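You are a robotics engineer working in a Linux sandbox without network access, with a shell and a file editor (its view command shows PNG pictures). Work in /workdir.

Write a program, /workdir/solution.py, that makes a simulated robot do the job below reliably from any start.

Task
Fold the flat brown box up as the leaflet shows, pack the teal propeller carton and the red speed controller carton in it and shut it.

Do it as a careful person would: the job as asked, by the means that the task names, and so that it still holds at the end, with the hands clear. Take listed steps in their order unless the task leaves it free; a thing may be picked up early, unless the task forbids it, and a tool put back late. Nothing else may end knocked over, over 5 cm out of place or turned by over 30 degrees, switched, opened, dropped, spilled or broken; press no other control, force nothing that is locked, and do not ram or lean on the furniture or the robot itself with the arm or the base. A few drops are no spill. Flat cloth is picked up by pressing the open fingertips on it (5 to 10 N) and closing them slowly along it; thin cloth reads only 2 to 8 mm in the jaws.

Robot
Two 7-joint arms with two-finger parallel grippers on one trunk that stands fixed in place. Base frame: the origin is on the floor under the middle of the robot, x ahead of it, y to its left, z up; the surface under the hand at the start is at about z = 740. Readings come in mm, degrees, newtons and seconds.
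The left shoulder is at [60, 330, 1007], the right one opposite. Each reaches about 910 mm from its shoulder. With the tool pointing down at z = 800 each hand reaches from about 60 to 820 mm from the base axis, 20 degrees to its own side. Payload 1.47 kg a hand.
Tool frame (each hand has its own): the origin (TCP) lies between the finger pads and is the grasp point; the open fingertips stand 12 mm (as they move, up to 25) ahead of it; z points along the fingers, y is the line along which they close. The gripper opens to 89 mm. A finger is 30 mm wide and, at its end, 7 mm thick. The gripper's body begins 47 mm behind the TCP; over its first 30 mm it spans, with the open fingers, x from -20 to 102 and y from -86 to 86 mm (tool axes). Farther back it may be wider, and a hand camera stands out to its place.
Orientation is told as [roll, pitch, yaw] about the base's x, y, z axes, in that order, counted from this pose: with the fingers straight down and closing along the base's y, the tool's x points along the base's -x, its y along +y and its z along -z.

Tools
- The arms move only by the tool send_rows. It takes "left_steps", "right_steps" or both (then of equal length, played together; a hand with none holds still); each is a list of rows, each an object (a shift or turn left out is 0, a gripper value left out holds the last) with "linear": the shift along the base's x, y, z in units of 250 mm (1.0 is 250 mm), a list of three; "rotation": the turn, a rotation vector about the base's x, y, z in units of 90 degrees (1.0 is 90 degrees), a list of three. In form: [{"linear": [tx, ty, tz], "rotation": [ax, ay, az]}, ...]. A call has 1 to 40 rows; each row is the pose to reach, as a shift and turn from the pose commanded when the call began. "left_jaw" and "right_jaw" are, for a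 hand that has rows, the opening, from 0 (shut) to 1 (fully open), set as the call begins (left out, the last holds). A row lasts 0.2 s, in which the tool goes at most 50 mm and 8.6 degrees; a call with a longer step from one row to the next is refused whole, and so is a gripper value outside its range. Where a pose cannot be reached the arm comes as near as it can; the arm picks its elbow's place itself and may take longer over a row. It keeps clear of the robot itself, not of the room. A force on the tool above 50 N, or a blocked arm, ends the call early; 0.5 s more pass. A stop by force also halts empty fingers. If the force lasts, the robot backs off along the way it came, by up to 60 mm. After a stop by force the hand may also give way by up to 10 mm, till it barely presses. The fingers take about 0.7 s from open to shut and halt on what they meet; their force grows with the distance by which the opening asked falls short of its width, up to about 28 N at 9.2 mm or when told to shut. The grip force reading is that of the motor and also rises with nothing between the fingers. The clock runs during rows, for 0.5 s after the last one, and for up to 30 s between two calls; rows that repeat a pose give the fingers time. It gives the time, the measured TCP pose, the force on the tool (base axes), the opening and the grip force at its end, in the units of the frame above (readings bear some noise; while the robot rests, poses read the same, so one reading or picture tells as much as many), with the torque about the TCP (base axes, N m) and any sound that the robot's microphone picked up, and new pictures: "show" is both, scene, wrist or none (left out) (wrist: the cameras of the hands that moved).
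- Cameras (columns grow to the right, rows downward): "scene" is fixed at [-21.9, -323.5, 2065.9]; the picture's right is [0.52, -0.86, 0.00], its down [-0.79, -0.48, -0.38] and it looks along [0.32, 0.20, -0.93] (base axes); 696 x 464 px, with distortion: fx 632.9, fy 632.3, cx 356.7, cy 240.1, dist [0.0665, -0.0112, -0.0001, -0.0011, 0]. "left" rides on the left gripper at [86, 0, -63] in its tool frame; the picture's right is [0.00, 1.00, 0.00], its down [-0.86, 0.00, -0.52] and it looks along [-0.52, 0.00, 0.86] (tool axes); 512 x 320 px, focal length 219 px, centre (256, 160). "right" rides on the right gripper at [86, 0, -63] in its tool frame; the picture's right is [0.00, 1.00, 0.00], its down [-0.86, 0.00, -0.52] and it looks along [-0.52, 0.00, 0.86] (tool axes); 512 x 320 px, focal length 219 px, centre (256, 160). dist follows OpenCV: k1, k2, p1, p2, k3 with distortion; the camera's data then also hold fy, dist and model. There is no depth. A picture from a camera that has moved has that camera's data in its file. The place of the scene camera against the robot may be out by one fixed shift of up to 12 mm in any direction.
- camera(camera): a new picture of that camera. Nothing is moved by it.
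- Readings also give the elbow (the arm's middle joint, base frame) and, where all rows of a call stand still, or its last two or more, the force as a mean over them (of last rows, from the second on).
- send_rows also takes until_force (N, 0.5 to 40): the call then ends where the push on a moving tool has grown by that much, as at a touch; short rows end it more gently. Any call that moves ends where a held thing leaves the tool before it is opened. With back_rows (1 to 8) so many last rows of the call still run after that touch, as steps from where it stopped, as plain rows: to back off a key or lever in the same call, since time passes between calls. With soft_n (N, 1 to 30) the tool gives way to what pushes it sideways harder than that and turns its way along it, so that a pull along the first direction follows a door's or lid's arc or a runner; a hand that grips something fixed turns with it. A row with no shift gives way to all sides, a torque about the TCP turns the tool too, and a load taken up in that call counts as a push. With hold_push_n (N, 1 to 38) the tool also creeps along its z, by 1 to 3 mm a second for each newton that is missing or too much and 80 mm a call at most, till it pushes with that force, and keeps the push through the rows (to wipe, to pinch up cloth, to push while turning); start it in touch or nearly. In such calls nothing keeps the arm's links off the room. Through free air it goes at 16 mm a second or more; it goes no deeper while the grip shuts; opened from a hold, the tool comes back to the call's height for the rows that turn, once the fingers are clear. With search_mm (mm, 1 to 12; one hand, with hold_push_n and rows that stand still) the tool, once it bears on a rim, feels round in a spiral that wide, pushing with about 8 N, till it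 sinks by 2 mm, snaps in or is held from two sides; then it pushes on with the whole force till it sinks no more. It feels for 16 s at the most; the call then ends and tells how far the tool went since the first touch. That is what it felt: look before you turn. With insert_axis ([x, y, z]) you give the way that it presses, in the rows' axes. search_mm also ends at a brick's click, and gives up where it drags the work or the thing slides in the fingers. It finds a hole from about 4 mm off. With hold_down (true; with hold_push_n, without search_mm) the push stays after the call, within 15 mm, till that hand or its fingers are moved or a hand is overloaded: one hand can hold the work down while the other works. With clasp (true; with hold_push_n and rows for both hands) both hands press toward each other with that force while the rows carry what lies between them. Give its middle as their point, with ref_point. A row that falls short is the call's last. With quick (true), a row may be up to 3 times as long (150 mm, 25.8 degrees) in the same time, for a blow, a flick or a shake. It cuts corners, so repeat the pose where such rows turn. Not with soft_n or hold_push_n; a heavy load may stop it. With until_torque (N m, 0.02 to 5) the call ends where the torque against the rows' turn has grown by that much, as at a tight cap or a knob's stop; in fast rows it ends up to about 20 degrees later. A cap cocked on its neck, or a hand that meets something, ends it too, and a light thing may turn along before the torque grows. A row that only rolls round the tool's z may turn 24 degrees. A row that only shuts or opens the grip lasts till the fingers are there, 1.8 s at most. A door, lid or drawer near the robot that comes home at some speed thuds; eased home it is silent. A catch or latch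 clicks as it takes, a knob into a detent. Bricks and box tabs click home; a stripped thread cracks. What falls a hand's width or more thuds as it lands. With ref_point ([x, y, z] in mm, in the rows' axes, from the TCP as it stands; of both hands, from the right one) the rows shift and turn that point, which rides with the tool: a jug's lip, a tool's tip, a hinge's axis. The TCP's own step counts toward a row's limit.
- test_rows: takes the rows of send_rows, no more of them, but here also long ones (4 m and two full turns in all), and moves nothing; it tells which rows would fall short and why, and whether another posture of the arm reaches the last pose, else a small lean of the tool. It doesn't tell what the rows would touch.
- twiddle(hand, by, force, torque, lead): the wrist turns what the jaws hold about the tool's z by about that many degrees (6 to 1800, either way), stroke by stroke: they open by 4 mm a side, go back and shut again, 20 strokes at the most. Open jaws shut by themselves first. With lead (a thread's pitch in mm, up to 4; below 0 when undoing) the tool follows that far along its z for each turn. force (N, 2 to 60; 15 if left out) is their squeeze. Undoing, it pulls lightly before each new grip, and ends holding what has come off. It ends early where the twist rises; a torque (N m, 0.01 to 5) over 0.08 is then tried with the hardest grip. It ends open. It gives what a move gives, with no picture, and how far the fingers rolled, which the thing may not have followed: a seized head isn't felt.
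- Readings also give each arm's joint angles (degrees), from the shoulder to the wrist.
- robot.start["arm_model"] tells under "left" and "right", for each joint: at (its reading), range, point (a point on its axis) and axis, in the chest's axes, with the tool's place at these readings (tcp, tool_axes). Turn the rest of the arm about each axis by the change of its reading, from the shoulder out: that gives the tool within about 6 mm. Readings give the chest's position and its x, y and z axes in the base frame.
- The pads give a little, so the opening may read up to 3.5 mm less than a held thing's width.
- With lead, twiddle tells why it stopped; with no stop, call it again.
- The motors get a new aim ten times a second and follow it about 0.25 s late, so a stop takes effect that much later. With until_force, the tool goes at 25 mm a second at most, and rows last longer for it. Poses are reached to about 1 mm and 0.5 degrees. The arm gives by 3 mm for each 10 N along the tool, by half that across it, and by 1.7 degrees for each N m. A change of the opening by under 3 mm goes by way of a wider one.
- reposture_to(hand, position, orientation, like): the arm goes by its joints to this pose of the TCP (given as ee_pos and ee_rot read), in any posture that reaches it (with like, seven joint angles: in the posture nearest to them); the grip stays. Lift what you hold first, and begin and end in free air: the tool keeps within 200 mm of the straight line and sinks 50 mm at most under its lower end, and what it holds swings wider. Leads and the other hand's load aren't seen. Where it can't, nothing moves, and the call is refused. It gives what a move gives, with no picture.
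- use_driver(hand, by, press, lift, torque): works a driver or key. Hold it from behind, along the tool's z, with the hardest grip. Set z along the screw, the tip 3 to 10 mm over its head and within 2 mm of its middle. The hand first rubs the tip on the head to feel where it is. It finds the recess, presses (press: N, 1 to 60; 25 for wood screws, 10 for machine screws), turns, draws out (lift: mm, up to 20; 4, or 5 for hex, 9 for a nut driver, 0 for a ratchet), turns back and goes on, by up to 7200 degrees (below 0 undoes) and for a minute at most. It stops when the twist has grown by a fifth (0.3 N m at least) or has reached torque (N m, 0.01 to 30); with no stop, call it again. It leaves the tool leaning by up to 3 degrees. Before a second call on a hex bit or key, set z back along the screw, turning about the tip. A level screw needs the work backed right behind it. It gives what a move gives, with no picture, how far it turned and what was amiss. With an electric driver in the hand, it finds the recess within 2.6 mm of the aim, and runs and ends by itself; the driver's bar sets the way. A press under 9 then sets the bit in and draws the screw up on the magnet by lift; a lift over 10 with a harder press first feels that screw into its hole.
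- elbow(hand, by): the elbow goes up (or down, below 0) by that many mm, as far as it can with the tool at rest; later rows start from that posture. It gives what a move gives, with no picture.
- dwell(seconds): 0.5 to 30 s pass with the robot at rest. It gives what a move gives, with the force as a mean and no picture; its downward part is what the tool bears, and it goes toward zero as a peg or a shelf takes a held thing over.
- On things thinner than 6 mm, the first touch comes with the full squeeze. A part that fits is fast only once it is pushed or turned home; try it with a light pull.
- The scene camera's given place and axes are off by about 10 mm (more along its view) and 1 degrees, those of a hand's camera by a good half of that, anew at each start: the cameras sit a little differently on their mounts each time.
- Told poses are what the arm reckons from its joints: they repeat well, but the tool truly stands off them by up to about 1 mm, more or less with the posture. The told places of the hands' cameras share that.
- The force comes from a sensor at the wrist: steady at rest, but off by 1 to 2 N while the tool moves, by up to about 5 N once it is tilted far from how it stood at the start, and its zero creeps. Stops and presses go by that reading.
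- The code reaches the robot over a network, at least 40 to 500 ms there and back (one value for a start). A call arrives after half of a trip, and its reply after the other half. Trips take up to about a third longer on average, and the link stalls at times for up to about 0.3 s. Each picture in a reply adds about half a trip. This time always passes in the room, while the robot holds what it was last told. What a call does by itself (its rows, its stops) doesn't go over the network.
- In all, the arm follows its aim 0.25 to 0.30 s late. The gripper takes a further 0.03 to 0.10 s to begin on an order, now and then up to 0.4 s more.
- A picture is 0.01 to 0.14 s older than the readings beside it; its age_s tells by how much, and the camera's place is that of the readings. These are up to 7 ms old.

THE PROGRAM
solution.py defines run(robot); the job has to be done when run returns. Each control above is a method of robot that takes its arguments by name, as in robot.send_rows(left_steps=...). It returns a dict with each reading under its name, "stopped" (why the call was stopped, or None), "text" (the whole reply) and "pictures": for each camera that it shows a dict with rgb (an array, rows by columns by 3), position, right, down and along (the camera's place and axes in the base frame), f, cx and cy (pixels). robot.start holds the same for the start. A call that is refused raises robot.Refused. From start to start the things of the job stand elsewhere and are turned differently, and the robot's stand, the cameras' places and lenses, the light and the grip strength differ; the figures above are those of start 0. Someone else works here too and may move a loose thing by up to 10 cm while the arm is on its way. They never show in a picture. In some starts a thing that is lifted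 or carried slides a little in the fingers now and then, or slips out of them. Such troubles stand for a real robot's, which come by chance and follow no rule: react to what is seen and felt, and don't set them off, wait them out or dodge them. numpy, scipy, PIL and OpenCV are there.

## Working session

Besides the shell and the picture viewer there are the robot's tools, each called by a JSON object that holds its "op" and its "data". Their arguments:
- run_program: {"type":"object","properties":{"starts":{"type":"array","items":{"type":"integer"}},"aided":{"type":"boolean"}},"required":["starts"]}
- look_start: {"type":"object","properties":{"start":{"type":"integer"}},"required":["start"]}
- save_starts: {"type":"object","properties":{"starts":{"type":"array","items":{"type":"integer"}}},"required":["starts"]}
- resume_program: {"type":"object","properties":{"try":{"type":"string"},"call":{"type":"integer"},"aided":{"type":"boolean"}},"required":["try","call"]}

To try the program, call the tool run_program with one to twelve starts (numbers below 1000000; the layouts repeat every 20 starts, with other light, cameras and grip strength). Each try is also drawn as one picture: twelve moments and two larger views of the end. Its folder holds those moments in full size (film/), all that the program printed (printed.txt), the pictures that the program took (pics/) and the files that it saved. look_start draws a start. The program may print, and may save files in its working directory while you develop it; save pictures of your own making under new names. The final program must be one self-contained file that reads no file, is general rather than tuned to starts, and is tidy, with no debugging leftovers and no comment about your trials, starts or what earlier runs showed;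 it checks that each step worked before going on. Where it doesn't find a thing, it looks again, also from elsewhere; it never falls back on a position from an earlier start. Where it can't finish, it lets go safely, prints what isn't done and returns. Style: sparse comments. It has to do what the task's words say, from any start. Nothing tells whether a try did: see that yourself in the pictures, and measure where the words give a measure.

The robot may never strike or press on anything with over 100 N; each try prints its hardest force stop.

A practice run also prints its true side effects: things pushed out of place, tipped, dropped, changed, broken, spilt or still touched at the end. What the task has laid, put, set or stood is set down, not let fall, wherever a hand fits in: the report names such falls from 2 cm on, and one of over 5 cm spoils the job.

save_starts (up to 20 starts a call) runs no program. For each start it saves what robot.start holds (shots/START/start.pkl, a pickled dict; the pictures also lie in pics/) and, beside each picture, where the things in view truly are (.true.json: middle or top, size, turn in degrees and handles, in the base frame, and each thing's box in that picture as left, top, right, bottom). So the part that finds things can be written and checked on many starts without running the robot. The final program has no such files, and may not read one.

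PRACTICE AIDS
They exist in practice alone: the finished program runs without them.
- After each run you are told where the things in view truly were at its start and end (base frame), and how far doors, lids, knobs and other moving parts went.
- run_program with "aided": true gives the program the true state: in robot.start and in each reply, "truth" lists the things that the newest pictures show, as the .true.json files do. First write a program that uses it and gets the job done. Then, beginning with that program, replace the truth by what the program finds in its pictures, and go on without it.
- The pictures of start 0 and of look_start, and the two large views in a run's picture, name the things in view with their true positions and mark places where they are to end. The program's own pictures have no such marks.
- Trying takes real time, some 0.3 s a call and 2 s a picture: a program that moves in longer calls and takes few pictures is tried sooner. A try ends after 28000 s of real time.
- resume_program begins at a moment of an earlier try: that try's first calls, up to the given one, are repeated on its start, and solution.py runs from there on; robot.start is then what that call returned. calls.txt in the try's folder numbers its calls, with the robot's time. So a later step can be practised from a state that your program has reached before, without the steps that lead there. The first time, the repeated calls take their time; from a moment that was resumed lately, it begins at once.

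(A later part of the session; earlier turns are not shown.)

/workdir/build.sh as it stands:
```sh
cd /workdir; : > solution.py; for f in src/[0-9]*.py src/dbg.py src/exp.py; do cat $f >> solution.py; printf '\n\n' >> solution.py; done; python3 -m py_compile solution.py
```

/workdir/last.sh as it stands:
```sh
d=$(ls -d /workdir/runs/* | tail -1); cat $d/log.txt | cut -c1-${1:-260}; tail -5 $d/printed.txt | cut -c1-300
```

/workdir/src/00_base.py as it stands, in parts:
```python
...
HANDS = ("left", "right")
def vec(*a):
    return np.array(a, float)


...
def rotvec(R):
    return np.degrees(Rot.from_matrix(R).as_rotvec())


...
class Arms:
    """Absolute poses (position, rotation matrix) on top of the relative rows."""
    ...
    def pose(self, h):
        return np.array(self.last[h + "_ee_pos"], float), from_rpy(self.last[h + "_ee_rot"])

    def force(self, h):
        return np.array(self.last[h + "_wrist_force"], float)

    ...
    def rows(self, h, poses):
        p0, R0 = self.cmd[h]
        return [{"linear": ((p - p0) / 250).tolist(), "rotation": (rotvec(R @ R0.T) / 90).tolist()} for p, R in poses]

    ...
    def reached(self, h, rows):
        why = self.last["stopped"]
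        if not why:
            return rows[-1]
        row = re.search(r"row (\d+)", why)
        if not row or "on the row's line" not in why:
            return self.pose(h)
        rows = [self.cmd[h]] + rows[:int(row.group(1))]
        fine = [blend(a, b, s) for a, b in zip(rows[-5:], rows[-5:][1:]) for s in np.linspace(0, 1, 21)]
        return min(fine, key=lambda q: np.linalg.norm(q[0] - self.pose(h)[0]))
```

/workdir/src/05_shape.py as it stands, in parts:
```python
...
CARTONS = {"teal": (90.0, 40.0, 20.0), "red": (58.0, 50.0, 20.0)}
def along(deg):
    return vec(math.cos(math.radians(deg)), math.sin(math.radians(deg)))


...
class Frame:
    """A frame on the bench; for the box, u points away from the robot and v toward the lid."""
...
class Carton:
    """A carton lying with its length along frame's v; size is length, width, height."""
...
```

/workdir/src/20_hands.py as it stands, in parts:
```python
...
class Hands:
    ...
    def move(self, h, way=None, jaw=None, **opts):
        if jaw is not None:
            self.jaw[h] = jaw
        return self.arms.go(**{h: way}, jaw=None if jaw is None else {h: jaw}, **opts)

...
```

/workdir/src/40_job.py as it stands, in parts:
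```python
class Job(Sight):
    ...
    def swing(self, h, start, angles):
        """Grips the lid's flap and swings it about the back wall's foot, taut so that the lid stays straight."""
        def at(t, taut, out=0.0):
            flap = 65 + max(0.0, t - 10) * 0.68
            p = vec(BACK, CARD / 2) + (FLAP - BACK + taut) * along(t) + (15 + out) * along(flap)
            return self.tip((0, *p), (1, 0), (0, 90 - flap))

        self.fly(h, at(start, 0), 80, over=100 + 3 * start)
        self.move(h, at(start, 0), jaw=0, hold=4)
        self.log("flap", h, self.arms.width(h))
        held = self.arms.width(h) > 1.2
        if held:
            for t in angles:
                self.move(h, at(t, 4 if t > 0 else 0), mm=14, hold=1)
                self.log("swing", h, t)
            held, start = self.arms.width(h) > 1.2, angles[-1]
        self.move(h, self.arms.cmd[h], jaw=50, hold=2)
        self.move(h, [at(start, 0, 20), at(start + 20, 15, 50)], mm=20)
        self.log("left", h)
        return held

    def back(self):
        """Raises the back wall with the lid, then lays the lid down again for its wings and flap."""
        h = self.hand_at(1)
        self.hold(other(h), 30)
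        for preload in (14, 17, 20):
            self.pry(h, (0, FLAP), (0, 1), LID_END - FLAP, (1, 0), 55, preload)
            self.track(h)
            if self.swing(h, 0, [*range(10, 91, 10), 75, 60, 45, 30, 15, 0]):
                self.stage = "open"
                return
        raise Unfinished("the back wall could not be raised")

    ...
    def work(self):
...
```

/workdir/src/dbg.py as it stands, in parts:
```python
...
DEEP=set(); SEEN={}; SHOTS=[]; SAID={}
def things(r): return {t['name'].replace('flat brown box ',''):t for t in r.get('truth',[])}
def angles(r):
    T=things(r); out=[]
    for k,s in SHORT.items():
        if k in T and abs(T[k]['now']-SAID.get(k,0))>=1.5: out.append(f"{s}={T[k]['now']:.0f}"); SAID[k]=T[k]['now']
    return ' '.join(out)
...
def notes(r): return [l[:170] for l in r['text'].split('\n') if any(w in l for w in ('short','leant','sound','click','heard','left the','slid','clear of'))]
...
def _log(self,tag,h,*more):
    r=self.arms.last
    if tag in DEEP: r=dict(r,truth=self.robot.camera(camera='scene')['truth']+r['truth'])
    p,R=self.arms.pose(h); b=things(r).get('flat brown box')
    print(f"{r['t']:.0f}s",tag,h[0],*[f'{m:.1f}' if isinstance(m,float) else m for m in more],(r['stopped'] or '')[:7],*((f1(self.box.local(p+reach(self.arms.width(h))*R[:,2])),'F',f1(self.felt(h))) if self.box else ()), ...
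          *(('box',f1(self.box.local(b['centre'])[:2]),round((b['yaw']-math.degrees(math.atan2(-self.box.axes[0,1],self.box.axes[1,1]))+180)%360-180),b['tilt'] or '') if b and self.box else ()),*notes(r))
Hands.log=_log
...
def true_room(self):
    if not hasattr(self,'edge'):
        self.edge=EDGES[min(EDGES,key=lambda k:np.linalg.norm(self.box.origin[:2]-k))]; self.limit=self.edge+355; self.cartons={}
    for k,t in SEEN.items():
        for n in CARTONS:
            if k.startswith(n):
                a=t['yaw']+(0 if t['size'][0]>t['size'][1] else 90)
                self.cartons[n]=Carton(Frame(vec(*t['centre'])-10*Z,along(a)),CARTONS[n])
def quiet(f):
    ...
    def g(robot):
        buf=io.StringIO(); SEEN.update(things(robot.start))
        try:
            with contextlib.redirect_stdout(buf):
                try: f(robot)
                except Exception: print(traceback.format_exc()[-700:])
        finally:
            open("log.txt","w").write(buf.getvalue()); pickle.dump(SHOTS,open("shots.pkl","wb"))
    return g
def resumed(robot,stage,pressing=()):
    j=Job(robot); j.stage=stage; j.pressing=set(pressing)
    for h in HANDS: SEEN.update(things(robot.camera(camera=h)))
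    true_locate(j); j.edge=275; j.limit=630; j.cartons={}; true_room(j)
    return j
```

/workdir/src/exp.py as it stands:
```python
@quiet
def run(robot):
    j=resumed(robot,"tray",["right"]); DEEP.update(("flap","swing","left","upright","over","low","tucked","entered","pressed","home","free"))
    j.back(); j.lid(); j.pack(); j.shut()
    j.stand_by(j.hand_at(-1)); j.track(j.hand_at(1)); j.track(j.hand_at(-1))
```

```bash
cd /workdir && ./last.sh 170
```

```text
338s touch l 1.9 stopped [0.2 29.4 4.9] F [-0.4 -0.4 1.7] sL=89 sR=89 efL=90 efR=90 ebL=94 ebR=94 fw=90 top=78 in=101 box [1.0 -0.0] 0 
341s hold l  [0.7 29.1 3.0] F [-10.2 0.1 33.3]  box [1.0 -0.0] 0 
349s bench r 0.8 stopped [-0.1 296.9 3.2] F [-0.3 -0.2 0.1]  box [0.0 0.0] 0 
352s preload r -10.1 13.0  [1.0 287.0 3.0] F [0.1 12.8 2.9]  box [1.0 -1.0] 0 
357s pried r 12.1  [1.6 268.4 35.9] F [-1.1 9.3 7.1] flap=54 box [2.0 -3.0] -1 
370s flap r 2.7  [1.0 275.2 16.7] F [-0.1 2.1 5.3] flap=64 box [1.0 -1.0] 1 
371s swing r 10  [0.7 272.7 49.6] F [2.6 -4.3 -1.0] bw=6 lid=5 flap=53 box [1.0 -0.0] 0 
373s swing r 20  [-0.1 263.0 81.4] F [2.4 -5.0 -2.9] bw=13 lid=9 flap=49 box [1.0 -0.0] 0 
375s swing r 30  [-0.5 247.7 112.5] F [1.9 -4.8 -3.4] bw=22 flap=46 box [1.0 -0.0] 0 
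377s swing r 40  [-0.4 226.9 140.2] F [1.5 -4.0 -4.2] bw=33 flap=43 box [1.0 1.0] 0 
379s swing r 50  [-0.2 201.5 164.2] F [0.3 -3.2 -4.9] bw=43 flap=40 box [1.0 1.0] 0 
381s swing r 60  [0.2 171.7 183.9] F [-1.2 -2.1 -5.4] bw=54 flap=36 box [2.0 1.0] 0 
383s swing r 70  [0.0 139.3 197.5] F [1.7 -1.4 -5.7] bw=64 flap=33 box [2.0 1.0] 0 
384s swing r 80  [0.3 104.9 205.8] F [0.6 -0.1 -5.8] bw=75 lid=7 flap=30 box [2.0 1.0] 0 
386s swing r 90  [0.1 90.1 207.5] F [2.8 0.2 -5.6] bw=80 flap=29 box [2.0 1.0] 0  right hand out of reach, approached as far as the arm can: row 2 (row 2: the arm is stre
388s swing r 75  [-0.2 142.2 197.6] F [3.9 -5.1 -15.3] bw=67 lid=3 flap=34 box [2.0 2.0] 0 
390s swing r 60  [-3.0 188.9 178.3] F [3.9 -12.4 -19.0] bw=55 flap=36 box [2.1 7.0] -1 
393s swing r 45 stopped [-3.0 223.0 157.5] F [-0.1 0.5 -0.8] bw=45 flap=38 box [2.2 13.0] -1 
395s swing r 30  [0.9 250.8 115.2] F [0.2 4.2 2.7] bw=29 lid=2 flap=48 box [2.1 5.0] 0 
397s swing r 15  [-0.2 271.2 65.7] F [0.6 0.7 0.6] bw=16 lid=-1 flap=54 box [2.0 2.0] 0 
399s swing r 0  [0.1 276.3 16.8] F [-1.5 4.5 5.9] bw=1 flap=65 box [2.0 -0.0] 0 
404s left r  [0.1 291.1 132.9] F [-0.1 -0.2 -0.7] bw=6 flap=34 box [2.0 1.0] 0 
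418s touch l 2.0 stopped [0.2 158.2 5.0] F [-0.3 -1.2 1.3]  box [0.0 1.0] 0 6
421s hold l  [0.4 158.1 3.0] F [-11.4 -3.4 32.5]  box [0.0 1.0] 0 6
428s bench r 0.8 stopped [111.6 198.2 3.2] F [-0.2 -0.1 -0.5]  box [0.0 0.0] 0 6
431s preload r -10.9 12.9  [101.4 198.8 6.3] F [12.4 -2.2 -0.5] wL=6 box [0.0 0.0] 0 6
436s pried r 8.6  [83.5 199.0 36.6] F [7.4 0.5 2.6] wL=57 box [0.0 0.0] 0 6
448s swept r 4.9  [30.4 216.2 9.5] F [0.9 1.4 3.7] wL=172 box [1.0 -0.0] 0 6
452s back r  [95.0 215.4 73.2] F [-0.1 -0.3 -0.6] wL=93 box [1.0 -0.0] 0 6
456s bench r 0.8 stopped [-111.4 198.4 3.2] F [-0.1 0.1 0.2]  box [1.0 -0.0] 0 6
459s preload r -10.5 12.6  [-100.0 198.8 2.5] F [-13.0 3.7 5.8]  box [1.0 -0.0] 0 6
464s pried r 12.4  [-83.8 199.8 32.8] F [-11.0 3.9 5.1] wR=48 box [3.0 -0.1] 0 6
476s swept r 3.5  [-28.4 214.9 9.7] F [-2.0 0.6 3.0] wR=172 box [0.0 0.0] 0 6
480s back r  [-95.4 215.7 72.7] F [0.3 -0.1 -0.6] wR=94 box [0.0 0.0] 0 6
491s swept r 2.6  [0.2 224.2 27.8] F [0.3 1.4 2.2] flap=136 box [0.0 0.0] 0 6
494s back r  [-0.6 280.0 73.4] F [-0.1 -0.1 -0.5] flap=73 box [0.0 0.0] 0 6
Traceback (most recent call last):
  File "solution.py", line 818, in g
    try: f(robot)
         ~^^^^^^^
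  File "solution.py", line 833, in run
    j.back(); j.lid(); j.pack(); j.shut()
                       ~~~~~~^^
  File "solution.py", line 702, in pack
    if self.packed(name):
       ~~~~~~~~~~~^^^^^^
  File "solution.py", line 356, in packed
    return np.abs(self.box.local(self.cartons[name].frame.origin)[:2]).max() < 60
                                 ~~~~~~~~~~~~^^^^^^
KeyError: 'teal'
```

```bash
cd /workdir && ls runs/043_start8 && grep -rn "out of reach" runs/*/log.txt runs/*/printed.txt runs/*/calls.txt 2>/dev/null | cut -c1-420 | head -8; cat tmp/reach.py | head -60
```

```text
calls.txt
film
film.png
log.txt
pics
printed.txt
shots.pkl
solution.py
runs/008_start11/log.txt:31:table  tip [132.1 -14.4 25.0] F [-0.2 0.0 0.2]  0.0 left hand out of reach, approached as far as the arm can: row 3 (row 3: the arm would meet the robot's body; short by 5.0 mm and 0.0 degrees)
runs/015_start13/log.txt:17:63s under l  [124.8 -30.2 25.5] F [0.3 -0.1 -0.3] sL=8 [0.0 0.0] 0  left hand out of reach, approached as far as the arm can: row 6 (row 6: the arm is stretched; short by 11.0 mm and 7.0 degrees)
runs/016_start13/log.txt:17:73s under l  [125.5 -30.5 24.8] F [0.4 -0.3 -0.7] sL=1 [0.0 0.0] 0  left hand out of reach, approached as far as the arm can: row 6 (row 6: the arm is stretched; short by 12.0 mm and 7.0 degrees)
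runs/043_start8/log.txt:15:386s swing r 90  [0.1 90.1 207.5] F [2.8 0.2 -5.6] bw=80 flap=29 box [2.0 1.0] 0  right hand out of reach, approached as far as the arm can: row 2 (row 2: the arm is stretched; short by 10.0 mm and 2.0 degrees)
runs/004_start8/printed.txt:10:left hand out of reach, approached as far as the arm can: row 11 (row 11: joint 2, 7 at its end (1 is at the shoulder); short by 2.0 mm and 7.0 degrees)
runs/004_start8/printed.txt:31:left hand out of reach, approached as far as the arm can: row 1 (row 1: joint 2, 7 at its end (1 is at the shoulder); short by 1.0 mm and 7.0 degrees)
runs/004_start8/printed.txt:52:left hand out of reach, approached as far as the arm can: row 1 (row 1: joint 2, 7 at its end (1 is at the shoulder); short by 1.0 mm and 8.0 degrees)
import sys; sys.path.insert(0,'/workdir')
from tools import *
exec(open('/workdir/src/00_base.py').read()); exec(open('/workdir/src/20_fold.py').read())
SH={'left':vec(60,330,1007),'right':vec(60,-330,1007)}
def need(h,p,R):
    f=p-247*R[:,2]-SH[h]; a=f@R[:,2]; r=np.linalg.norm(f-a*R[:,2])
    return math.hypot(a,r-76)
def poses(j):
    F,L=j.hand_at(-1),j.hand_at(1); o={}
    o['farside']=('left',j.tip((144,0,0),(0,1),(7,0),40,(1,0)))
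    o['holdR']=('right',j.tip((0,16*j.side_of('right'),0),(1,0),(0,30*j.side_of('right'))))
    for h in HANDS:
        e=j.side_of(h); o['ear'+h[0]]=(h,j.tip((122,e*105,16),(0,e))); o['pinch'+h[0]]=(h,j.tip((85,e*41,16),(0,e)))
    o['roll']=(F,j.tip((0,-36,46),(1,0)))
    o['lidhold']=(F,j.tip((0,160,3),(1,0),(0,-30)))
    o['wing']=(L,j.tip((131,205,0),(0,1),(7,0),40,(1,0)))
    o['close']=(L,j.tip((0,55,65),(0,1)))
    o['pack']=('right',j.tip((33,0,8),(1,0)))
    o['packup']=('right',j.tip((33,0,90),(1,0)))
    return o
if __name__=='__main__':
    j=Job.__new__(Job)
    for lid in (-1,1):
        print('lid','right' if lid<0 else 'left')
        for x in (380,420,460,500,540):
            row=[]
            for y in (0,50,100,150,200,250,300):
                j.box=Frame((x,y,740),(0,lid)); w={k:need(h,*p) for k,(h,p) in poses(j).items()}
                k=max(w,key=w.get); w2={a:b for a,b in w.items() if not a.startswith('pack')}; k2=max(w2,key=w2.get); row.append(f"{w2[k2]:.0f}{k2[:7]:7s}/{w['pack']:.0f}")
            print(x,' '.join(row))
    edge=[225,285,245,390,265,430,385,300,275,315,345,210,225,305,200,315,330,275,305,285]
    for s in range(20):
        T=truth(s); b=T['flat brown box']; g=lambda n:T.get(n,{}).get('centre',[0,0])[:2]
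        print(s,edge[s],b['centre'][:2],b['yaw'],g('teal propeller carton'),g('red speed controller carton'),g('box leaflet'),T.get('box leaflet',{}).get('yaw'))
```

```bash
cd /workdir && python3 - <<'EOF'
s=open('src/00_base.py').read()
s=s.replace('''        if not why:
            return rows[-1]
''','''        if not why:
            short = f"{h} hand out of reach" in self.last["text"]
            (p, R), give = self.pose(h), np.linalg.norm(self.force(h))
            off = max(np.linalg.norm(p - rows[-1][0]), np.linalg.norm(rotvec(R @ rows[-1][1].T)))
            return (p, R) if short and off > 1.5 + 0.5 * give else rows[-1]
''')
open('src/00_base.py','w').write(s)
s=open('src/40_job.py').read()
s=s.replace("flap = 65 + max(0.0, t - 10) * 0.68","flap = np.interp(t, (10, 50), (65, 90))")
s=s.replace("[*range(10, 91, 10), 75, 60, 45, 30, 15, 0]","[10, 20, 30, 45, 60, 75, 90, 75, 60, 45, 30, 15, 0]")
open('src/40_job.py','w').write(s)
s=open('src/dbg.py').read()
s=s.replace("    for h in HANDS: SEEN.update(things(robot.camera(camera=h)))","    for h in HANDS+('scene',): SEEN.update(things(robot.camera(camera=h)))")
s=s.replace("true_room(j)\n    return j","true_room(j)\n    if 'teal' not in j.cartons: j.cartons['teal']=Carton(Frame((389,-320,740),along(-37)),CARTONS['teal'])\n    return j")
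s+='''SH={'left':vec(60,330,1007),'right':vec(60,-330,1007)}; NEED={}
def need(h,p,R):
    f=p-247*R[:,2]-SH[h]; a=f@R[:,2]; r=np.linalg.norm(f-a*R[:,2])
    return math.hypot(a,r-76)
_go=Arms.go
def go2(self,*a,**k):
    import sys
    out=_go(self,*a,**k); f=sys._getframe(1)
    while f.f_code.co_name in ('move','fly','go'): f=f.f_back
    for h in HANDS:
        if k.get(h) is not None: NEED[f.f_code.co_name]=max(NEED.get(f.f_code.co_name,0),round(need(h,*self.cmd[h])))
    n=[l for l in notes(self.last) if 'click' not in l]
    if n or 'above 50' in self.last['text'] or 'blocked' in self.last['text']: print('  !',f"{self.last['t']:.0f}s",f.f_code.co_name,n,(self.last['stopped'] or '')[:90])
    return out
Arms.go=go2
'''
s=s.replace('''        finally:
''','''        finally:
            buf.write(str({k:v for k,v in NEED.items() if v>600})+'\\n')
''')
s=s.replace(",*notes(r))",")")
open('src/dbg.py','w').write(s)
EOF
./build.sh; awk '$2>355 && $2<372' runs/043_start8/calls.txt | tr '\n' ';'
```

```text
185 355.4 s send_rows;186 356.9 s send_rows;187 358.8 s send_rows;188 362.8 s send_rows;189 363.0 s camera;190 367.2 s send_rows;191 369.6 s send_rows;192 369.8 s camera;193 371.4 s send_rows;194 371.6 s camera;
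```

{"op": "resume_program", "data": {"try": "runs/041_start8", "call": 168, "aided": true}}

```text
start 8: the program ran to its end; ended at 625 s after 167 calls; force stops 0; side effects: none; picture: runs/044_start8/film.png
truly, at the start (base frame, mm): flat brown box middle [485.0, 188.0, 741.0], turned -176.0 degrees; teal propeller carton middle [389.0, -320.0, 750.0], turned -37.0 degrees; flat brown box inside top [485.0, 186.0, 743.0], turned -176.0 degrees; red speed controller carton middle [493.0, -232.0, 750.0], turned 114.0 degrees; flat brown box right side middle [374.0, 181.0, 741.0], turned to 0.0 degrees (shut 90.0, open 0.0); flat brown box lid flap middle [504.0, -100.0, 741.0], turned to 0.0 degrees (shut 90.0, open 0.0); flat brown box back wall middle [492.0, 87.0, 741.0], turned to -0.0 degrees (shut 90.0, open 0.0); flat brown box right back ear middle [381.0, 80.0, 741.0], turned to 0.0 degrees (shut 90.0, open 0.0); flat brown box front wall middle [479.0, 289.0, 741.0], turned to -0.0 degrees (shut 90.0, open 0.0); flat brown box right front ear middle [368.0, 283.0, 741.0], turned to -0.0 degrees (shut 90.0, open 0.0); flat brown box right lid wing middle [398.0, -19.0, 741.0], turned to 0.0 degrees (shut 90.0, open 0.0); flat brown box wall top middle [477.0, 317.0, 741.0], turned to -0.0 degrees (shut 90.0, open 0.0); flat brown box left side middle [596.0, 195.0, 741.0], turned to 0.0 degrees (shut 90.0, open 0.0); flat brown box lid middle [498.0, -9.0, 741.0], turned to 0.0 degrees (shut 90.0, open 0.0); flat brown box left back ear middle [602.0, 95.0, 741.0], turned to 0.0 degrees (shut 90.0, open 0.0); flat brown box inner wall middle [475.0, 344.0, 741.0], turned to 0.0 degrees (shut 90.0, open 0.0)
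truly, at the end (base frame, mm): flat brown box wall top middle [446.0, 282.0, 791.0], turned to 77.7 degrees (shut 90.0, open 0.0); flat brown box lid flap middle [446.0, 274.0, 772.0], turned to 87.7 degrees (shut 90.0, open 0.0); flat brown box front wall middle [446.0, 285.0, 766.0], turned to 89.6 degrees (shut 90.0, open 0.0); flat brown box inner wall middle [446.0, 278.0, 768.0], turned to 101.3 degrees (shut 90.0, open 0.0); flat brown box back wall middle [447.0, 131.0, 766.0], turned to 87.5 degrees (shut 90.0, open 0.0); flat brown box lid middle [446.0, 201.0, 791.0], turned to 91.9 degrees (shut 90.0, open 0.0); flat brown box right lid wing middle [366.0, 204.0, 773.0], turned to 93.2 degrees (shut 90.0, open 0.0); flat brown box right side middle [360.0, 208.0, 766.0], turned to 89.1 degrees (shut 90.0, open 0.0); flat brown box left side middle [533.0, 209.0, 766.0], turned to 89.1 degrees (shut 90.0, open 0.0); box leaflet middle [804.0, 113.0, 873.0], turned -102.0 degrees; landing pad middle [716.0, 620.0, 741.0], its own corners [[558.0, 787.0, 741.0], [555.0, 460.0, 741.0], [885.0, 462.0, 741.0], [775.0, 643.0, 741.0]], 88% lying open
truly, parts that move: flat brown box right side turns from 90 (shut) to 0 (open) degrees: 0 at the start, 0 to 89.1 on the way, 89.1 at the end; flat brown box lid flap turns from 90 (shut) to 0 (open) degrees: 0 at the start, -0.6 to 133.5 on the way, 87.7 at the end; flat brown box back wall turns from 90 (shut) to 0 (open) degrees: -0 at the start, -0 to 90.6 on the way, 87.5 at the end; flat brown box right back ear turns from 90 (shut) to 0 (open) degrees: 0 at the start, 0 to 94.3 on the way, 90.8 at the end; flat brown box front wall turns from 90 (shut) to 0 (open) degrees: -0 at the start, -0 to 90.5 on the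 way, 89.6 at the end; flat brown box right front ear turns from 90 (shut) to 0 (open) degrees: -0 at the start, -0 to 90.8 on the way, 89.6 at the end; flat brown box right lid wing turns from 90 (shut) to 0 (open) degrees: 0 at the start, 0 to 172 on the way, 93.2 at the end; flat brown box wall top turns from 90 (shut) to 0 (open) degrees: -0 at the start, -0 to 78.1 on the way, 77.7 at the end
```

```bash
cd /workdir && ./last.sh 150 | grep -vE "bench|preload|pried"
```

```text
337s touch l 1.8 stopped [0.4 29.6 4.8] F [-0.5 -0.5 1.4] sL=89 sR=89 efL=90 ebL=94 ebR=94 fw=90 top=78 in=101 box [0.0 0.0] 0 
340s hold l  [0.9 29.3 3.0] F [-10.1 0.1 33.1]  box [0.0 0.0] 0 
370s flap r 3.1  [1.6 275.3 16.8] F [-2.1 1.9 6.5] flap=64 box [1.0 -1.0] 0 
372s swing r 10  [1.1 273.2 48.9] F [3.4 -4.7 -1.1] bw=6 lid=5 flap=53 box [1.0 -0.0] -1 
374s swing r 20  [0.8 263.5 80.7] F [2.0 -5.8 -2.8] bw=13 lid=8 flap=49 box [1.0 -0.0] -1 
376s swing r 30  [0.6 248.2 111.9] F [1.8 -4.3 -3.3] bw=22 lid=10 flap=45 box [1.0 1.0] -1 
378s swing r 45  [0.8 215.8 152.4] F [2.6 -2.2 -3.9] bw=37 flap=39 box [1.0 1.0] -1 
380s swing r 60  [1.7 175.3 183.3] F [2.7 -1.4 -3.8] bw=53 flap=28 box [1.0 1.0] -1 
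382s swing r 75  [2.1 129.0 203.2] F [3.9 0.3 -3.1] bw=68 flap=14 box [1.0 1.0] -1 
384s swing r 90  [3.1 79.5 210.0] F [4.5 0.7 -1.9] bw=83 lid=8 flap=-1 box [1.0 1.0] -1 
386s swing r 75  [2.2 128.8 203.2] F [4.7 -0.3 -2.8] bw=70 lid=6 flap=14 box [1.0 1.0] -1 
388s swing r 60  [1.3 174.7 184.2] F [3.3 -1.8 -3.0] bw=56 flap=29 box [1.0 1.0] -1 
390s swing r 45  [0.8 215.4 153.5] F [1.9 -1.2 -0.7] bw=42 lid=4 flap=41 box [1.0 1.0] -1 
392s swing r 30  [0.9 249.1 112.1] F [0.9 -1.2 -0.8] bw=28 lid=2 flap=47 box [1.0 1.0] -1 
394s swing r 15  [0.9 270.5 65.4] F [1.9 -2.5 -0.1] bw=15 lid=0 flap=53 box [2.0 1.0] -1 
396s swing r 0  [1.2 277.1 17.1] F [0.0 3.3 4.8] bw=1 lid=-2 flap=65 box [2.0 1.0] -1 
401s left r  [-0.0 293.0 134.4] F [-0.4 0.1 -0.1] bw=6 flap=32 box [2.0 1.0] -1 
414s touch l 1.9 stopped [1.0 158.0 4.9] F [-0.1 -0.7 1.3] efR=90 lid=-0 box [-2.0 1.0] 1 7
417s hold l  [1.2 157.9 3.1] F [-11.1 -4.8 32.3]  box [-2.0 1.0] 1 7
444s swept r 4.6  [29.5 215.1 9.1] F [0.5 -0.0 4.2] wL=172 box [0.0 0.0] 0 8
449s back r  [95.2 215.0 73.1] F [0.1 -0.0 -0.2] wL=92 box [0.0 0.0] -1 8
474s swept r 5.7  [-29.0 214.8 10.0] F [-2.8 0.3 4.5] wR=172 box [0.0 0.0] 0 8
478s back r  [-94.3 215.5 73.9] F [-0.1 0.2 -0.9] wR=93 box [0.0 0.0] 0 8
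489s swept r 2.5  [0.3 226.1 28.2] F [-0.6 1.2 1.8] flap=134 box [0.0 0.0] 0 8
492s back r  [-0.5 280.7 73.1] F [-0.3 -0.2 -0.8] flap=71 box [-0.0 1.0] 0 8
521s gripped r 39.4  [-54.3 528.9 4.0] F [0.1 0.2 -0.1]  box [0.0 0.0] 0 
527s carried r 39.4  [32.4 9.1 68.6] F [0.1 0.3 -0.8] bw=9 box [0.0 0.0] 0 
531s down r 39.4 stopped [32.6 8.1 7.0] F [-0.3 0.3 0.5]  box [0.0 0.0] 0 
552s gripped r 49.1  [49.8 440.6 2.7] F [-0.0 0.1 -0.3]  box [0.0 0.0] 0 
558s carried r 49.1  [-34.5 -0.5 67.8] F [-0.4 -0.0 -0.8]  box [0.0 0.0] 0 
561s down r 49.1 stopped [-34.5 0.5 5.6] F [-0.2 0.1 0.6]  box [0.0 0.0] 0 
577s touch l -1.3 stopped [0.5 -79.6 50.6] F [-0.4 -0.8 1.0]  box [0.0 0.0] 0 
580s hold l  [2.9 -82.6 48.2] F [-9.3 -2.8 29.8]  box [1.0 0.0] 0 
592s upright r  [-0.3 76.2 156.8] F [-0.5 0.7 0.0] bw=90 lid=8 box [1.0 -1.0] 0 
596s over r  [0.1 51.3 83.6] F [0.1 0.4 2.5] lid=50 box [1.0 -1.0] 0 
601s low r  [0.7 50.6 67.9] F [0.0 -0.3 2.6] lid=67 box [1.0 -1.0] 0 
604s tucked l  [0.1 -74.3 71.4] F [-0.8 -2.3 0.4] flap=106 box [1.0 -1.0] 0 
606s entered r  [0.9 48.7 62.1] F [-2.5 4.6 9.2] lid=75 flap=114 box [2.0 -1.0] 0 
612s pressed l  [0.4 -61.7 64.6] F [-0.5 -0.5 1.6] bw=88 lid=87 flap=92 box [1.0 -1.0] 0 
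618s home l 1.7 stopped [0.3 -63.8 53.7] F [-0.8 -0.7 1.5] lid=92 flap=88 box [1.0 0.0] 0 
620s free l  [0.3 -63.5 112.2] F [-0.4 -0.5 -0.2]  box [1.0 0.0] 0 
{'view': 616, 'pack': 602, 'set_down': 606}
```

```bash
cd /workdir && python3 - <<'EOF'
s=open('src/40_job.py').read()
s=s.replace('''            for t in angles:
                self.move(h, at(t, 4 if t > 0 else 0), mm=14, hold=1)
                self.log("swing", h, t)
''','''            for leg in angles:
                self.move(h, [at(t, 4 if t > 0 else 0) for t in leg], mm=16, hold=1)
                self.log("swing", h, leg[-1])
''').replace("1.2, angles[-1]","1.2, angles[-1][-1]").replace("[10, 20, 30, 45, 60, 75, 90, 75, 60, 45, 30, 15, 0]","[range(10, 91, 10), range(80, -1, -10)]")
open('src/40_job.py','w').write(s)
EOF
cat > src/exp.py <<'EOF'
@quiet
def run(robot):
    DEEP.update(("swing","upright","entered","free"))
    Job(robot).work()
EOF
./build.sh
cat > logs.sh <<'EOF'
# logs.sh n pattern width : filtered logs of the newest n runs
for d in $(ls -d /workdir/runs/* | tail -$1); do echo "== $d"; grep -E "${2:-.}" $d/log.txt | cut -c1-${3:-170}; done
EOF
chmod +x logs.sh
```

```text
(no output)
```

{"op": "run_program", "data": {"starts": [0,4,5,7], "aided": true}}

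```text
start 0: the program ran to its end; ended at 266 s after 130 calls; force stops 1, the hardest at 50 N; side effects: spares box is still touched; picture: runs/045_start0/film.png
truly, at the start (base frame, mm): flat brown box middle [351.0, 137.0, 741.0], turned 180.0 degrees; teal propeller carton middle [636.0, -337.0, 750.0], turned -108.0 degrees; flat brown box inside top [351.0, 136.0, 743.0], turned 180.0 degrees; red speed controller carton middle [369.0, -232.0, 750.0], turned 106.0 degrees; flat brown box lid flap middle [348.0, -151.0, 741.0], turned to 0.0 degrees (shut 90.0, open 0.0); flat brown box back wall middle [350.0, 36.0, 741.0], turned to -0.0 degrees (shut 90.0, open 0.0); flat brown box left side middle [462.0, 136.0, 741.0], turned to 0.0 degrees (shut 90.0, open 0.0); flat brown box left back ear middle [461.0, 36.0, 741.0], turned to 0.0 degrees (shut 90.0, open 0.0); flat brown box left lid wing middle [450.0, -64.0, 741.0], turned to 0.0 degrees (shut 90.0, open 0.0); flat brown box lid middle [349.0, -60.0, 741.0], turned to 0.0 degrees (shut 90.0, open 0.0); flat brown box front wall middle [352.0, 239.0, 741.0], turned to -0.0 degrees (shut 90.0, open 0.0); flat brown box right side middle [240.0, 138.0, 741.0], turned to -0.0 degrees (shut 90.0, open 0.0); flat brown box right back ear middle [239.0, 38.0, 741.0], turned to 0.0 degrees (shut 90.0, open 0.0); flat brown box left front ear middle [463.0, 239.0, 741.0], turned to -0.0 degrees (shut 90.0, open 0.0); flat brown box wall top middle [352.0, 266.0, 741.0], turned to -0.0 degrees (shut 90.0, open 0.0); flat brown box right lid wing middle [248.0, -62.0, 741.0], turned to 0.0 degrees (shut 90.0, open 0.0)
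truly, at the end (base frame, mm): flat brown box middle [391.0, 169.0, 741.0], turned -180.0 degrees; teal propeller carton middle [636.0, -337.0, 750.0], turned -108.0 degrees; flat brown box inside top [391.0, 167.0, 743.0], turned -180.0 degrees; flat brown box right back ear middle [287.0, 73.0, 764.0], turned to -34.0 degrees (shut 90.0, open 0.0); flat brown box right front ear middle [330.0, 240.0, 770.0], turned to 94.2 degrees (shut 90.0, open 0.0); flat brown box left front ear middle [450.0, 240.0, 768.0], turned to 94.3 degrees (shut 90.0, open 0.0); flat brown box front wall middle [391.0, 270.0, 742.0], turned to 0.0 degrees (shut 90.0, open 0.0); flat brown box right side middle [302.0, 169.0, 766.0], turned to 82.2 degrees (shut 90.0, open 0.0); flat brown box left side middle [479.0, 169.0, 766.0], turned to 87.0 degrees (shut 90.0, open 0.0); flat brown box wall top middle [391.0, 298.0, 742.0], turned to 0.0 degrees (shut 90.0, open 0.0); flat brown box right lid wing middle [291.0, -31.0, 742.0], turned to 0.0 degrees (shut 90.0, open 0.0); flat brown box left back ear middle [452.0, 98.0, 767.0], turned to 93.5 degrees (shut 90.0, open 0.0); flat brown box inner wall middle [391.0, 326.0, 742.0], turned to -0.0 degrees (shut 90.0, open 0.0); flat brown box back wall middle [392.0, 68.0, 741.0], turned to 0.0 degrees (shut 90.0, open 0.0); flat brown box lid middle [392.0, -28.0, 742.0], turned to 0.0 degrees (shut 90.0, open 0.0); flat brown box lid flap middle [392.0, -120.0, 742.0], turned to -0.0 degrees (shut 90.0, open 0.0)
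truly, parts that move: flat brown box lid flap turns from 90 (shut) to 0 (open) degrees: 0 at the start, -0.1 to 0 on the way, -0 at the end; flat brown box back wall turns from 90 (shut) to 0 (open) degrees: -0 at the start, -0 to 0.3 on the way, 0 at the end; flat brown box left side turns from 90 (shut) to 0 (open) degrees: 0 at the start, 0 to 160.3 on the way, 87 at the end; flat brown box left back ear turns from 90 (shut) to 0 (open) degrees: 0 at the start, -75.8 to 172 on the way, 93.5 at the end; flat brown box left lid wing turns from 90 (shut) to 0 (open) degrees: 0 at the start, 0 to 0 on the way, 0 at the end; flat brown box lid turns from 90 (shut) to 0 (open) degrees: 0 at the start, -0.3 to 0 on the way, 0 at the end; flat brown box front wall turns from 90 (shut) to 0 (open) degrees: -0 at the start, -0 to 0.3 on the way, 0 at the end; flat brown box right side turns from 90 (shut) to 0 (open) degrees: -0 at the start, -0 to 160.5 on the way, 82.2 at the end

start 4: the program ran to its end; ended at 283 s after 130 calls; force stops 1, the hardest at 50 N; side effects: spares box is still touched; picture: runs/045_start4/film.png
truly, at the start (base frame, mm): flat brown box middle [411.0, 163.0, 741.0], turned 7.0 degrees; teal propeller carton middle [511.0, -212.0, 750.0], turned -48.0 degrees; flat brown box inside top [411.0, 165.0, 743.0], turned 7.0 degrees; red speed controller carton middle [391.0, -289.0, 750.0], turned 107.0 degrees; flat brown box right side middle [522.0, 176.0, 741.0], turned to 0.0 degrees (shut 90.0, open 0.0); flat brown box back wall middle [400.0, 264.0, 741.0], turned to -0.0 degrees (shut 90.0, open 0.0); flat brown box front wall middle [423.0, 63.0, 741.0], turned to -0.0 degrees (shut 90.0, open 0.0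); flat brown box left side middle [301.0, 150.0, 741.0], turned to 0.0 degrees (shut 90.0, open 0.0); flat brown box right back ear middle [510.0, 276.0, 741.0], turned to 0.0 degrees (shut 90.0, open 0.0); flat brown box wall top middle [426.0, 35.0, 741.0], turned to -0.0 degrees (shut 90.0, open 0.0); flat brown box right front ear middle [533.0, 74.0, 741.0], turned to -0.0 degrees (shut 90.0, open 0.0); flat brown box left back ear middle [289.0, 251.0, 741.0], turned to 0.0 degrees (shut 90.0, open 0.0); flat brown box inner wall middle [429.0, 8.0, 741.0], turned to -0.0 degrees (shut 90.0, open 0.0); flat brown box left front ear middle [313.0, 49.0, 741.0], turned to -0.0 degrees (shut 90.0, open 0.0); flat brown box lid middle [389.0, 359.0, 741.0], turned to 0.0 degrees (shut 90.0, open 0.0); flat brown box right lid wing middle [488.0, 374.0, 741.0], turned to 0.0 degrees (shut 90.0, open 0.0)
truly, at the end (base frame, mm): flat brown box middle [433.0, 122.0, 741.0], turned -1.0 degrees; teal propeller carton middle [511.0, -212.0, 750.0], turned -48.0 degrees; flat brown box inside top [433.0, 123.0, 743.0], turned -1.0 degrees; red speed controller carton middle [391.0, -289.0, 750.0], turned 107.0 degrees; flat brown box left front ear middle [328.0, 24.0, 763.0], turned to -25.6 degrees (shut 90.0, open 0.0); flat brown box back wall middle [435.0, 223.0, 742.0], turned to 0.1 degrees (shut 90.0, open 0.0); flat brown box right back ear middle [495.0, 192.0, 768.0], turned to 93.8 degrees (shut 90.0, open 0.0); flat brown box left back ear middle [370.0, 194.0, 771.0], turned to 94.4 degrees (shut 90.0, open 0.0); flat brown box right side middle [522.0, 120.0, 766.0], turned to 85.9 degrees (shut 90.0, open 0.0); flat brown box left side middle [342.0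, 123.0, 766.0], turned to 79.4 degrees (shut 90.0, open 0.0); flat brown box right front ear middle [491.0, 50.0, 768.0], turned to 94.3 degrees (shut 90.0, open 0.0); flat brown box front wall middle [432.0, 20.0, 742.0], turned to 0.1 degrees (shut 90.0, open 0.0); flat brown box wall top middle [431.0, -8.0, 742.0], turned to -0.0 degrees (shut 90.0, open 0.0); flat brown box lid middle [436.0, 319.0, 742.0], turned to -0.1 degrees (shut 90.0, open 0.0); flat brown box inner wall middle [431.0, -35.0, 742.0], turned to -0.0 degrees (shut 90.0, open 0.0); flat brown box right lid wing middle [537.0, 320.0, 742.0], turned to 0.0 degrees (shut 90.0, open 0.0)
truly, parts that move: flat brown box right side turns from 90 (shut) to 0 (open) degrees: 0 at the start, 0 to 160.3 on the way, 85.9 at the end; flat brown box back wall turns from 90 (shut) to 0 (open) degrees: -0 at the start, -0 to 0.2 on the way, 0.1 at the end; flat brown box front wall turns from 90 (shut) to 0 (open) degrees: -0 at the start, -0 to 0.1 on the way, 0.1 at the end; flat brown box left side turns from 90 (shut) to 0 (open) degrees: 0 at the start, 0 to 160.6 on the way, 79.4 at the end; flat brown box right back ear turns from 90 (shut) to 0 (open) degrees: 0 at the start, -75.9 to 172 on the way, 93.8 at the end; flat brown box wall top turns from 90 (shut) to 0 (open) degrees: -0 at the start, -0 to -0 on the way, -0 at the end; flat brown box right front ear turns from 90 (shut) to 0 (open) degrees: -0 at the start, -75.9 to 172 on the way, 94.3 at the end; flat brown box left back ear turns from 90 (shut) to 0 (open) degrees: 0 at the start, -76.6 to 172 on the way, 94.4 at the end

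start 5: the program ran to its end; ended at 506 s after 280 calls; force stops 0; side effects: spares box lid is still touched; picture: runs/045_start5/film.png
truly, at the start (base frame, mm): flat brown box middle [624.0, 290.0, 741.0], turned -179.0 degrees; teal propeller carton middle [616.0, -267.0, 750.0], turned -167.0 degrees; flat brown box inside top [624.0, 289.0, 743.0], turned -179.0 degrees; red speed controller carton middle [628.0, -143.0, 750.0], turned -115.0 degrees; flat brown box right side middle [513.0, 288.0, 741.0], turned to 0.0 degrees (shut 90.0, open 0.0); flat brown box right back ear middle [515.0, 187.0, 741.0], turned to 0.0 degrees (shut 90.0, open 0.0); flat brown box right front ear middle [511.0, 390.0, 741.0], turned to -0.0 degrees (shut 90.0, open 0.0); flat brown box back wall middle [626.0, 189.0, 741.0], turned to -0.0 degrees (shut 90.0, open 0.0); flat brown box right lid wing middle [528.0, 88.0, 741.0], turned to 0.0 degrees (shut 90.0, open 0.0); flat brown box front wall middle [622.0, 392.0, 741.0], turned to -0.0 degrees (shut 90.0, open 0.0); flat brown box lid flap middle [630.0, 2.0, 741.0], turned to 0.0 degrees (shut 90.0, open 0.0); flat brown box wall top middle [621.0, 419.0, 741.0], turned to -0.0 degrees (shut 90.0, open 0.0); flat brown box lid middle [628.0, 93.0, 741.0], turned to 0.0 degrees (shut 90.0, open 0.0); flat brown box inner wall middle [620.0, 447.0, 741.0], turned to 0.0 degrees (shut 90.0, open 0.0); flat brown box left side middle [735.0, 293.0, 741.0], turned to 0.0 degrees (shut 90.0, open 0.0); flat brown box left back ear middle [737.0, 192.0, 741.0], turned to 0.0 degrees (shut 90.0, open 0.0)
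truly, at the end (base frame, mm): flat brown box middle [544.0, 131.0, 752.0], turned -179.0 degrees; teal propeller carton middle [616.0, -267.0, 750.0], turned -167.0 degrees; flat brown box inside top [545.0, 129.0, 753.0], turned -179.0 degrees; red speed controller carton middle [641.0, -364.0, 750.0], turned -115.0 degrees; flat brown box back wall middle [546.0, 30.0, 741.0], turned to 7.7 degrees (shut 90.0, open 0.0); flat brown box lid middle [548.0, -66.0, 741.0], turned to 0.1 degrees (shut 90.0, open 0.0); flat brown box left back ear middle [605.0, 58.0, 767.0], turned to 93.3 degrees (shut 90.0, open 0.0); flat brown box left lid wing middle [630.0, -67.0, 760.0], turned to 91.9 degrees (shut 90.0, open 0.0); flat brown box right back ear middle [486.0, 56.0, 767.0], turned to 93.7 degrees (shut 90.0, open 0.0); flat brown box right lid wing middle [447.0, -71.0, 742.0], turned to 0.3 degrees (shut 90.0, open 0.0); flat brown box lid flap middle [550.0, -154.0, 752.0], turned to 31.7 degrees (shut 90.0, open 0.0); flat brown box left side middle [632.0, 129.0, 776.0], turned to 88.7 degrees (shut 90.0, open 0.0); flat brown box right side middle [458.0, 126.0, 776.0], turned to 88.7 degrees (shut 90.0, open 0.0); flat brown box inner wall middle [543.0, 197.0, 787.0], turned to 99.5 degrees (shut 90.0, open 0.0); flat brown box wall top middle [543.0, 197.0, 811.0], turned to 79.5 degrees (shut 90.0, open 0.0); flat brown box front wall middle [543.0, 204.0, 787.0], turned to 89.5 degrees (shut 90.0, open 0.0)
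truly, parts that move: flat brown box right side turns from 90 (shut) to 0 (open) degrees: 0 at the start, 0 to 160.6 on the way, 88.7 at the end; flat brown box right back ear turns from 90 (shut) to 0 (open) degrees: 0 at the start, -76.6 to 172.1 on the way, 93.7 at the end; flat brown box right front ear turns from 90 (shut) to 0 (open) degrees: -0 at the start, -76.6 to 172.1 on the way, 89.6 at the end; flat brown box back wall turns from 90 (shut) to 0 (open) degrees: -0 at the start, -0 to 84.9 on the way, 7.7 at the end; flat brown box right lid wing turns from 90 (shut) to 0 (open) degrees: 0 at the start, 0 to 0.3 on the way, 0.3 at the end; flat brown box front wall turns from 90 (shut) to 0 (open) degrees: -0 at the start, -0.1 to 90.8 on the way, 89.5 at the end; flat brown box lid flap turns from 90 (shut) to 0 (open) degrees: 0 at the start, -1.5 to 64.9 on the way, 31.7 at the end; flat brown box wall top turns from 90 (shut) to 0 (open) degrees: -0 at the start, -0 to 81.2 on the way, 79.5 at the end

start 7: the program ran to its end; ended at 152 s after 70 calls; force stops 0; side effects: none; picture: runs/045_start7/film.png
truly, at the start (base frame, mm): flat brown box middle [454.0, 142.0, 741.0], turned -152.0 degrees; teal propeller carton middle [604.0, -225.0, 750.0], turned -118.0 degrees; flat brown box inside top [455.0, 141.0, 743.0], turned -152.0 degrees; red speed controller carton middle [378.0, -196.0, 750.0], turned 174.0 degrees; flat brown box front wall middle [406.0, 232.0, 741.0], turned to -0.0 degrees (shut 90.0, open 0.0); flat brown box wall top middle [393.0, 256.0, 741.0], turned to -0.0 degrees (shut 90.0, open 0.0); flat brown box right side middle [356.0, 90.0, 741.0], turned to 0.0 degrees (shut 90.0, open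 0.0); flat brown box inner wall middle [380.0, 280.0, 741.0], turned to 0.0 degrees (shut 90.0, open 0.0); flat brown box right front ear middle [308.0, 180.0, 741.0], turned to -0.0 degrees (shut 90.0, open 0.0); flat brown box left side middle [552.0, 195.0, 741.0], turned to 0.0 degrees (shut 90.0, open 0.0); flat brown box left front ear middle [504.0, 285.0, 741.0], turned to -0.0 degrees (shut 90.0, open 0.0); flat brown box back wall middle [502.0, 53.0, 741.0], turned to -0.0 degrees (shut 90.0, open 0.0); flat brown box right lid wing middle [460.0, -82.0, 741.0], turned to 0.0 degrees (shut 90.0, open 0.0); flat brown box right back ear middle [404.0, 1.0, 741.0], turned to 0.0 degrees (shut 90.0, open 0.0); flat brown box left back ear middle [600.0, 106.0, 741.0], turned to 0.0 degrees (shut 90.0, open 0.0); flat brown box lid flap middle [591.0, -112.0, 741.0], turned to 0.0 degrees (shut 90.0, open 0.0)
truly, at the end (base frame, mm): flat brown box middle [454.0, 142.0, 741.0], turned -152.0 degrees; teal propeller carton middle [604.0, -225.0, 750.0], turned -118.0 degrees; flat brown box inside top [455.0, 141.0, 743.0], turned -152.0 degrees; red speed controller carton middle [378.0, -196.0, 750.0], turned 174.0 degrees; flat brown box right side middle [356.0, 90.0, 741.0], turned to 0.0 degrees (shut 90.0, open 0.0); flat brown box right lid wing middle [460.0, -82.0, 741.0], turned to 0.0 degrees (shut 90.0, open 0.0); flat brown box back wall middle [502.0, 53.0, 741.0], turned to -0.0 degrees (shut 90.0, open 0.0); flat brown box right back ear middle [404.0, 1.0, 741.0], turned to 0.0 degrees (shut 90.0, open 0.0); flat brown box front wall middle [406.0, 232.0, 741.0], turned to -0.0 degrees (shut 90.0, open 0.0); flat brown box right front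 ear middle [308.0, 180.0, 741.0], turned to -0.0 degrees (shut 90.0, open 0.0); flat brown box lid flap middle [591.0, -112.0, 741.0], turned to 0.0 degrees (shut 90.0, open 0.0); flat brown box left side middle [552.0, 195.0, 741.0], turned to 0.0 degrees (shut 90.0, open 0.0); flat brown box wall top middle [393.0, 256.0, 741.0], turned to -0.0 degrees (shut 90.0, open 0.0); flat brown box lid middle [548.0, -31.0, 741.0], turned to 0.0 degrees (shut 90.0, open 0.0); flat brown box left back ear middle [600.0, 106.0, 741.0], turned to 0.0 degrees (shut 90.0, open 0.0); flat brown box inner wall middle [380.0, 280.0, 741.0], turned to 0.0 degrees (shut 90.0, open 0.0)
truly, parts that move: flat brown box front wall turns from 90 (shut) to 0 (open) degrees: -0 at the start, -0 to -0 on the way, -0 at the end; flat brown box wall top turns from 90 (shut) to 0 (open) degrees: -0 at the start, -0 to -0 on the way, -0 at the end; flat brown box right side turns from 90 (shut) to 0 (open) degrees: 0 at the start, 0 to 0 on the way, 0 at the end; flat brown box inner wall turns from 90 (shut) to 0 (open) degrees: 0 at the start, 0 to 0 on the way, 0 at the end; flat brown box right front ear turns from 90 (shut) to 0 (open) degrees: -0 at the start, -0 to -0 on the way, -0 at the end; flat brown box left side turns from 90 (shut) to 0 (open) degrees: 0 at the start, 0 to 0 on the way, 0 at the end; flat brown box left front ear turns from 90 (shut) to 0 (open) degrees: -0 at the start, -0 to -0 on the way, -0 at the end; flat brown box back wall turns from 90 (shut) to 0 (open) degrees: -0 at the start, -0 to -0 on the way, -0 at the end
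```

```bash
cd /workdir && ./logs.sh 4 'place|square|shoved| !|fly|Unfin|Error|rolled|entered|free|^\{' 210
```

```text
== /workdir/runs/045_start0
place [385.         163.26752308 740.        ]
square 34.0 26.267523077636213 -7.016709298534876e-15 [np.float64(34.0), np.float64(34.0)]
40s shoved l  [-122.6 60.2 1.9] F [-0.4 0.1 0.3]  box [34.0 2.0] -1 
square 0.0 28.267523077636213 -0.9999999999999957 [np.float64(-1.5707165793555191), np.float64(3.699910164704079)]
58s shoved r  [4.8 301.4 3.1] F [-0.0 -0.1 0.4]  box [-1.5 -30.0] 1 
square 1.0 -1.7324769223637873 -7.016709298534876e-15 [np.float64(1.0), np.float64(1.0)]
266s fly r t_elbow: [137.1, -246.1, 1282.0]
    self.fly(h, at(42, 32), 0)
  File "solution.py", line 253, in fly
    raise Unfinished(f"the {h} hand did not get to its place")
<run_path>.Unfinished: the right hand did not get to its place
{}
== /workdir/runs/045_start4
place [425. 120. 740.]
square 14.0 -43.0 7.0 [np.float64(3.0317590935367207), np.float64(39.8363008018913)]
22s shoved l  [-102.9 227.7 2.8] F [0.0 0.0 0.0]  box [14.9 -1.8] -7 
square -1.0 -43.0 0.0 [np.float64(-1.0), np.float64(-1.0)]
39s shoved l  [-1.1 286.0 2.9] F [-0.1 -0.3 -0.1]  box [0.0 -44.0] 0 
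square -1.0 1.0 0.0 [np.float64(-1.0), np.float64(-1.0)]
283s fly r  -116.9, 1161.7]
    self.fly(h, at(42, 32), 0)
  File "solution.py", line 253, in fly
    raise Unfinished(f"the {h} hand did not get to its place")
<run_path>.Unfinished: the right hand did not get to its place
{}
== /workdir/runs/045_start5
place [532. 124. 740.]
square -92.0 -166.0 0.9999999999999957 [np.float64(-90.42928342064454), np.float64(-95.69991016470408)]
41s shoved l  [63.0 60.7 8.0] F [0.3 -0.1 0.1]  box [-93.0 1.4] 0 
square 1.0 -163.0 0.9999999999999957 [np.float64(2.5707165793554623), np.float64(-2.699910164704079)]
57s shoved l  [0.3 -39.6 3.5] F [0.2 0.1 0.1]  box [0.1 164.0] -1 
square -2.0 1.0 7.016709298534876e-15 [np.float64(-2.0), np.float64(-2.0)]
  ! 148s pry ['stopped in row 5 (left hand): the held thing left the tool; the commanded pose is now the measured one'] stopped in row 5 (left hand): the held thing left the tool; the commanded pose is now the 
333s rolled l ['click', 'click']  [-0.1 -40.1 119.9] F [0.2 -0.5 -0.1]  box [1.1 -7.0] 0 
    raise Unfinished(f"{what} could not be folded up")
<run_path>.Unfinished: a lid wing could not be folded up
{'pry': 609, 'sweep': 603, 'ear': 628}
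== /workdir/runs/045_start7
place [460.         192.39437282 740.        ]
square 6.0 50.394372818968804 27.999999999999993 [np.float64(48.252440650730136), np.float64(-93.52797131060879)]
17s shoved r stopped [150.9 212.0 12.1] F [-0.4 -0.7 0.6]  box [0.0 0.0] 0 
square 6.0 50.394372818968804 27.999999999999993 [np.float64(48.252440650730136), np.float64(-93.52797131060879)]
32s shoved r stopped [151.1 211.9 11.8] F [-0.4 -0.8 -0.2]  box [0.0 0.0] 0 
square 6.0 50.394372818968804 27.999999999999993 [np.float64(48.252440650730136), np.float64(-93.52797131060879)]
48s shoved r stopped [151.0 212.1 12.0] F [0.2 -0.4 0.1]  box [0.0 0.0] 0 
square 6.0 50.394372818968804 27.999999999999993 [np.float64(48.252440650730136), np.float64(-93.52797131060879)]
64s shoved r stopped [151.2 212.4 12.4] F [0.2 -0.4 -0.1]  box [0.0 0.0] 0 
square 6.0 50.394372818968804 27.999999999999993 [np.float64(48.252440650730136), np.float64(-93.52797131060879)]
80s shoved r stopped [151.2 211.9 12.2] F [-1.9 -0.5 1.9]  box [0.0 0.0] 0 
square 6.0 50.394372818968804 27.999999999999993 [np.float64(48.252440650730136), np.float64(-93.52797131060879)]
95s shoved r stopped [151.0 211.7 10.4] F [-0.1 -0.2 -0.4]  box [0.0 0.0] 0 
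square 6.0 50.394372818968804 27.999999999999993 [np.float64(48.252440650730136), np.float64(-93.52797131060879)]
112s shoved r stopped [151.7 211.8 11.1] F [0.4 -0.7 -0.2]  box [0.0 0.0] 0 
square 6.0 50.394372818968804 27.999999999999993 [np.float64(48.252440650730136), np.float64(-93.52797131060879)]
128s shoved r stopped [151.3 212.2 9.2] F [0.7 -0.2 -0.4]  box [0.0 0.0] 0 
square 6.0 50.394372818968804 27.999999999999993 [np.float64(48.252440650730136), np.float64(-93.52797131060879)]
144s shoved r stopped [151.0 211.9 7.2] F [-0.1 -0.5 -0.1]  box [0.0 0.0] 0 
    self.square_up(place)
  File "solution.py", line 451, in square_up
    raise Unfinished("the blank could not be pushed to where both hands reach it")
<run_path>.Unfinished: the blank could not be pushed to where both hands reach it
{}
```

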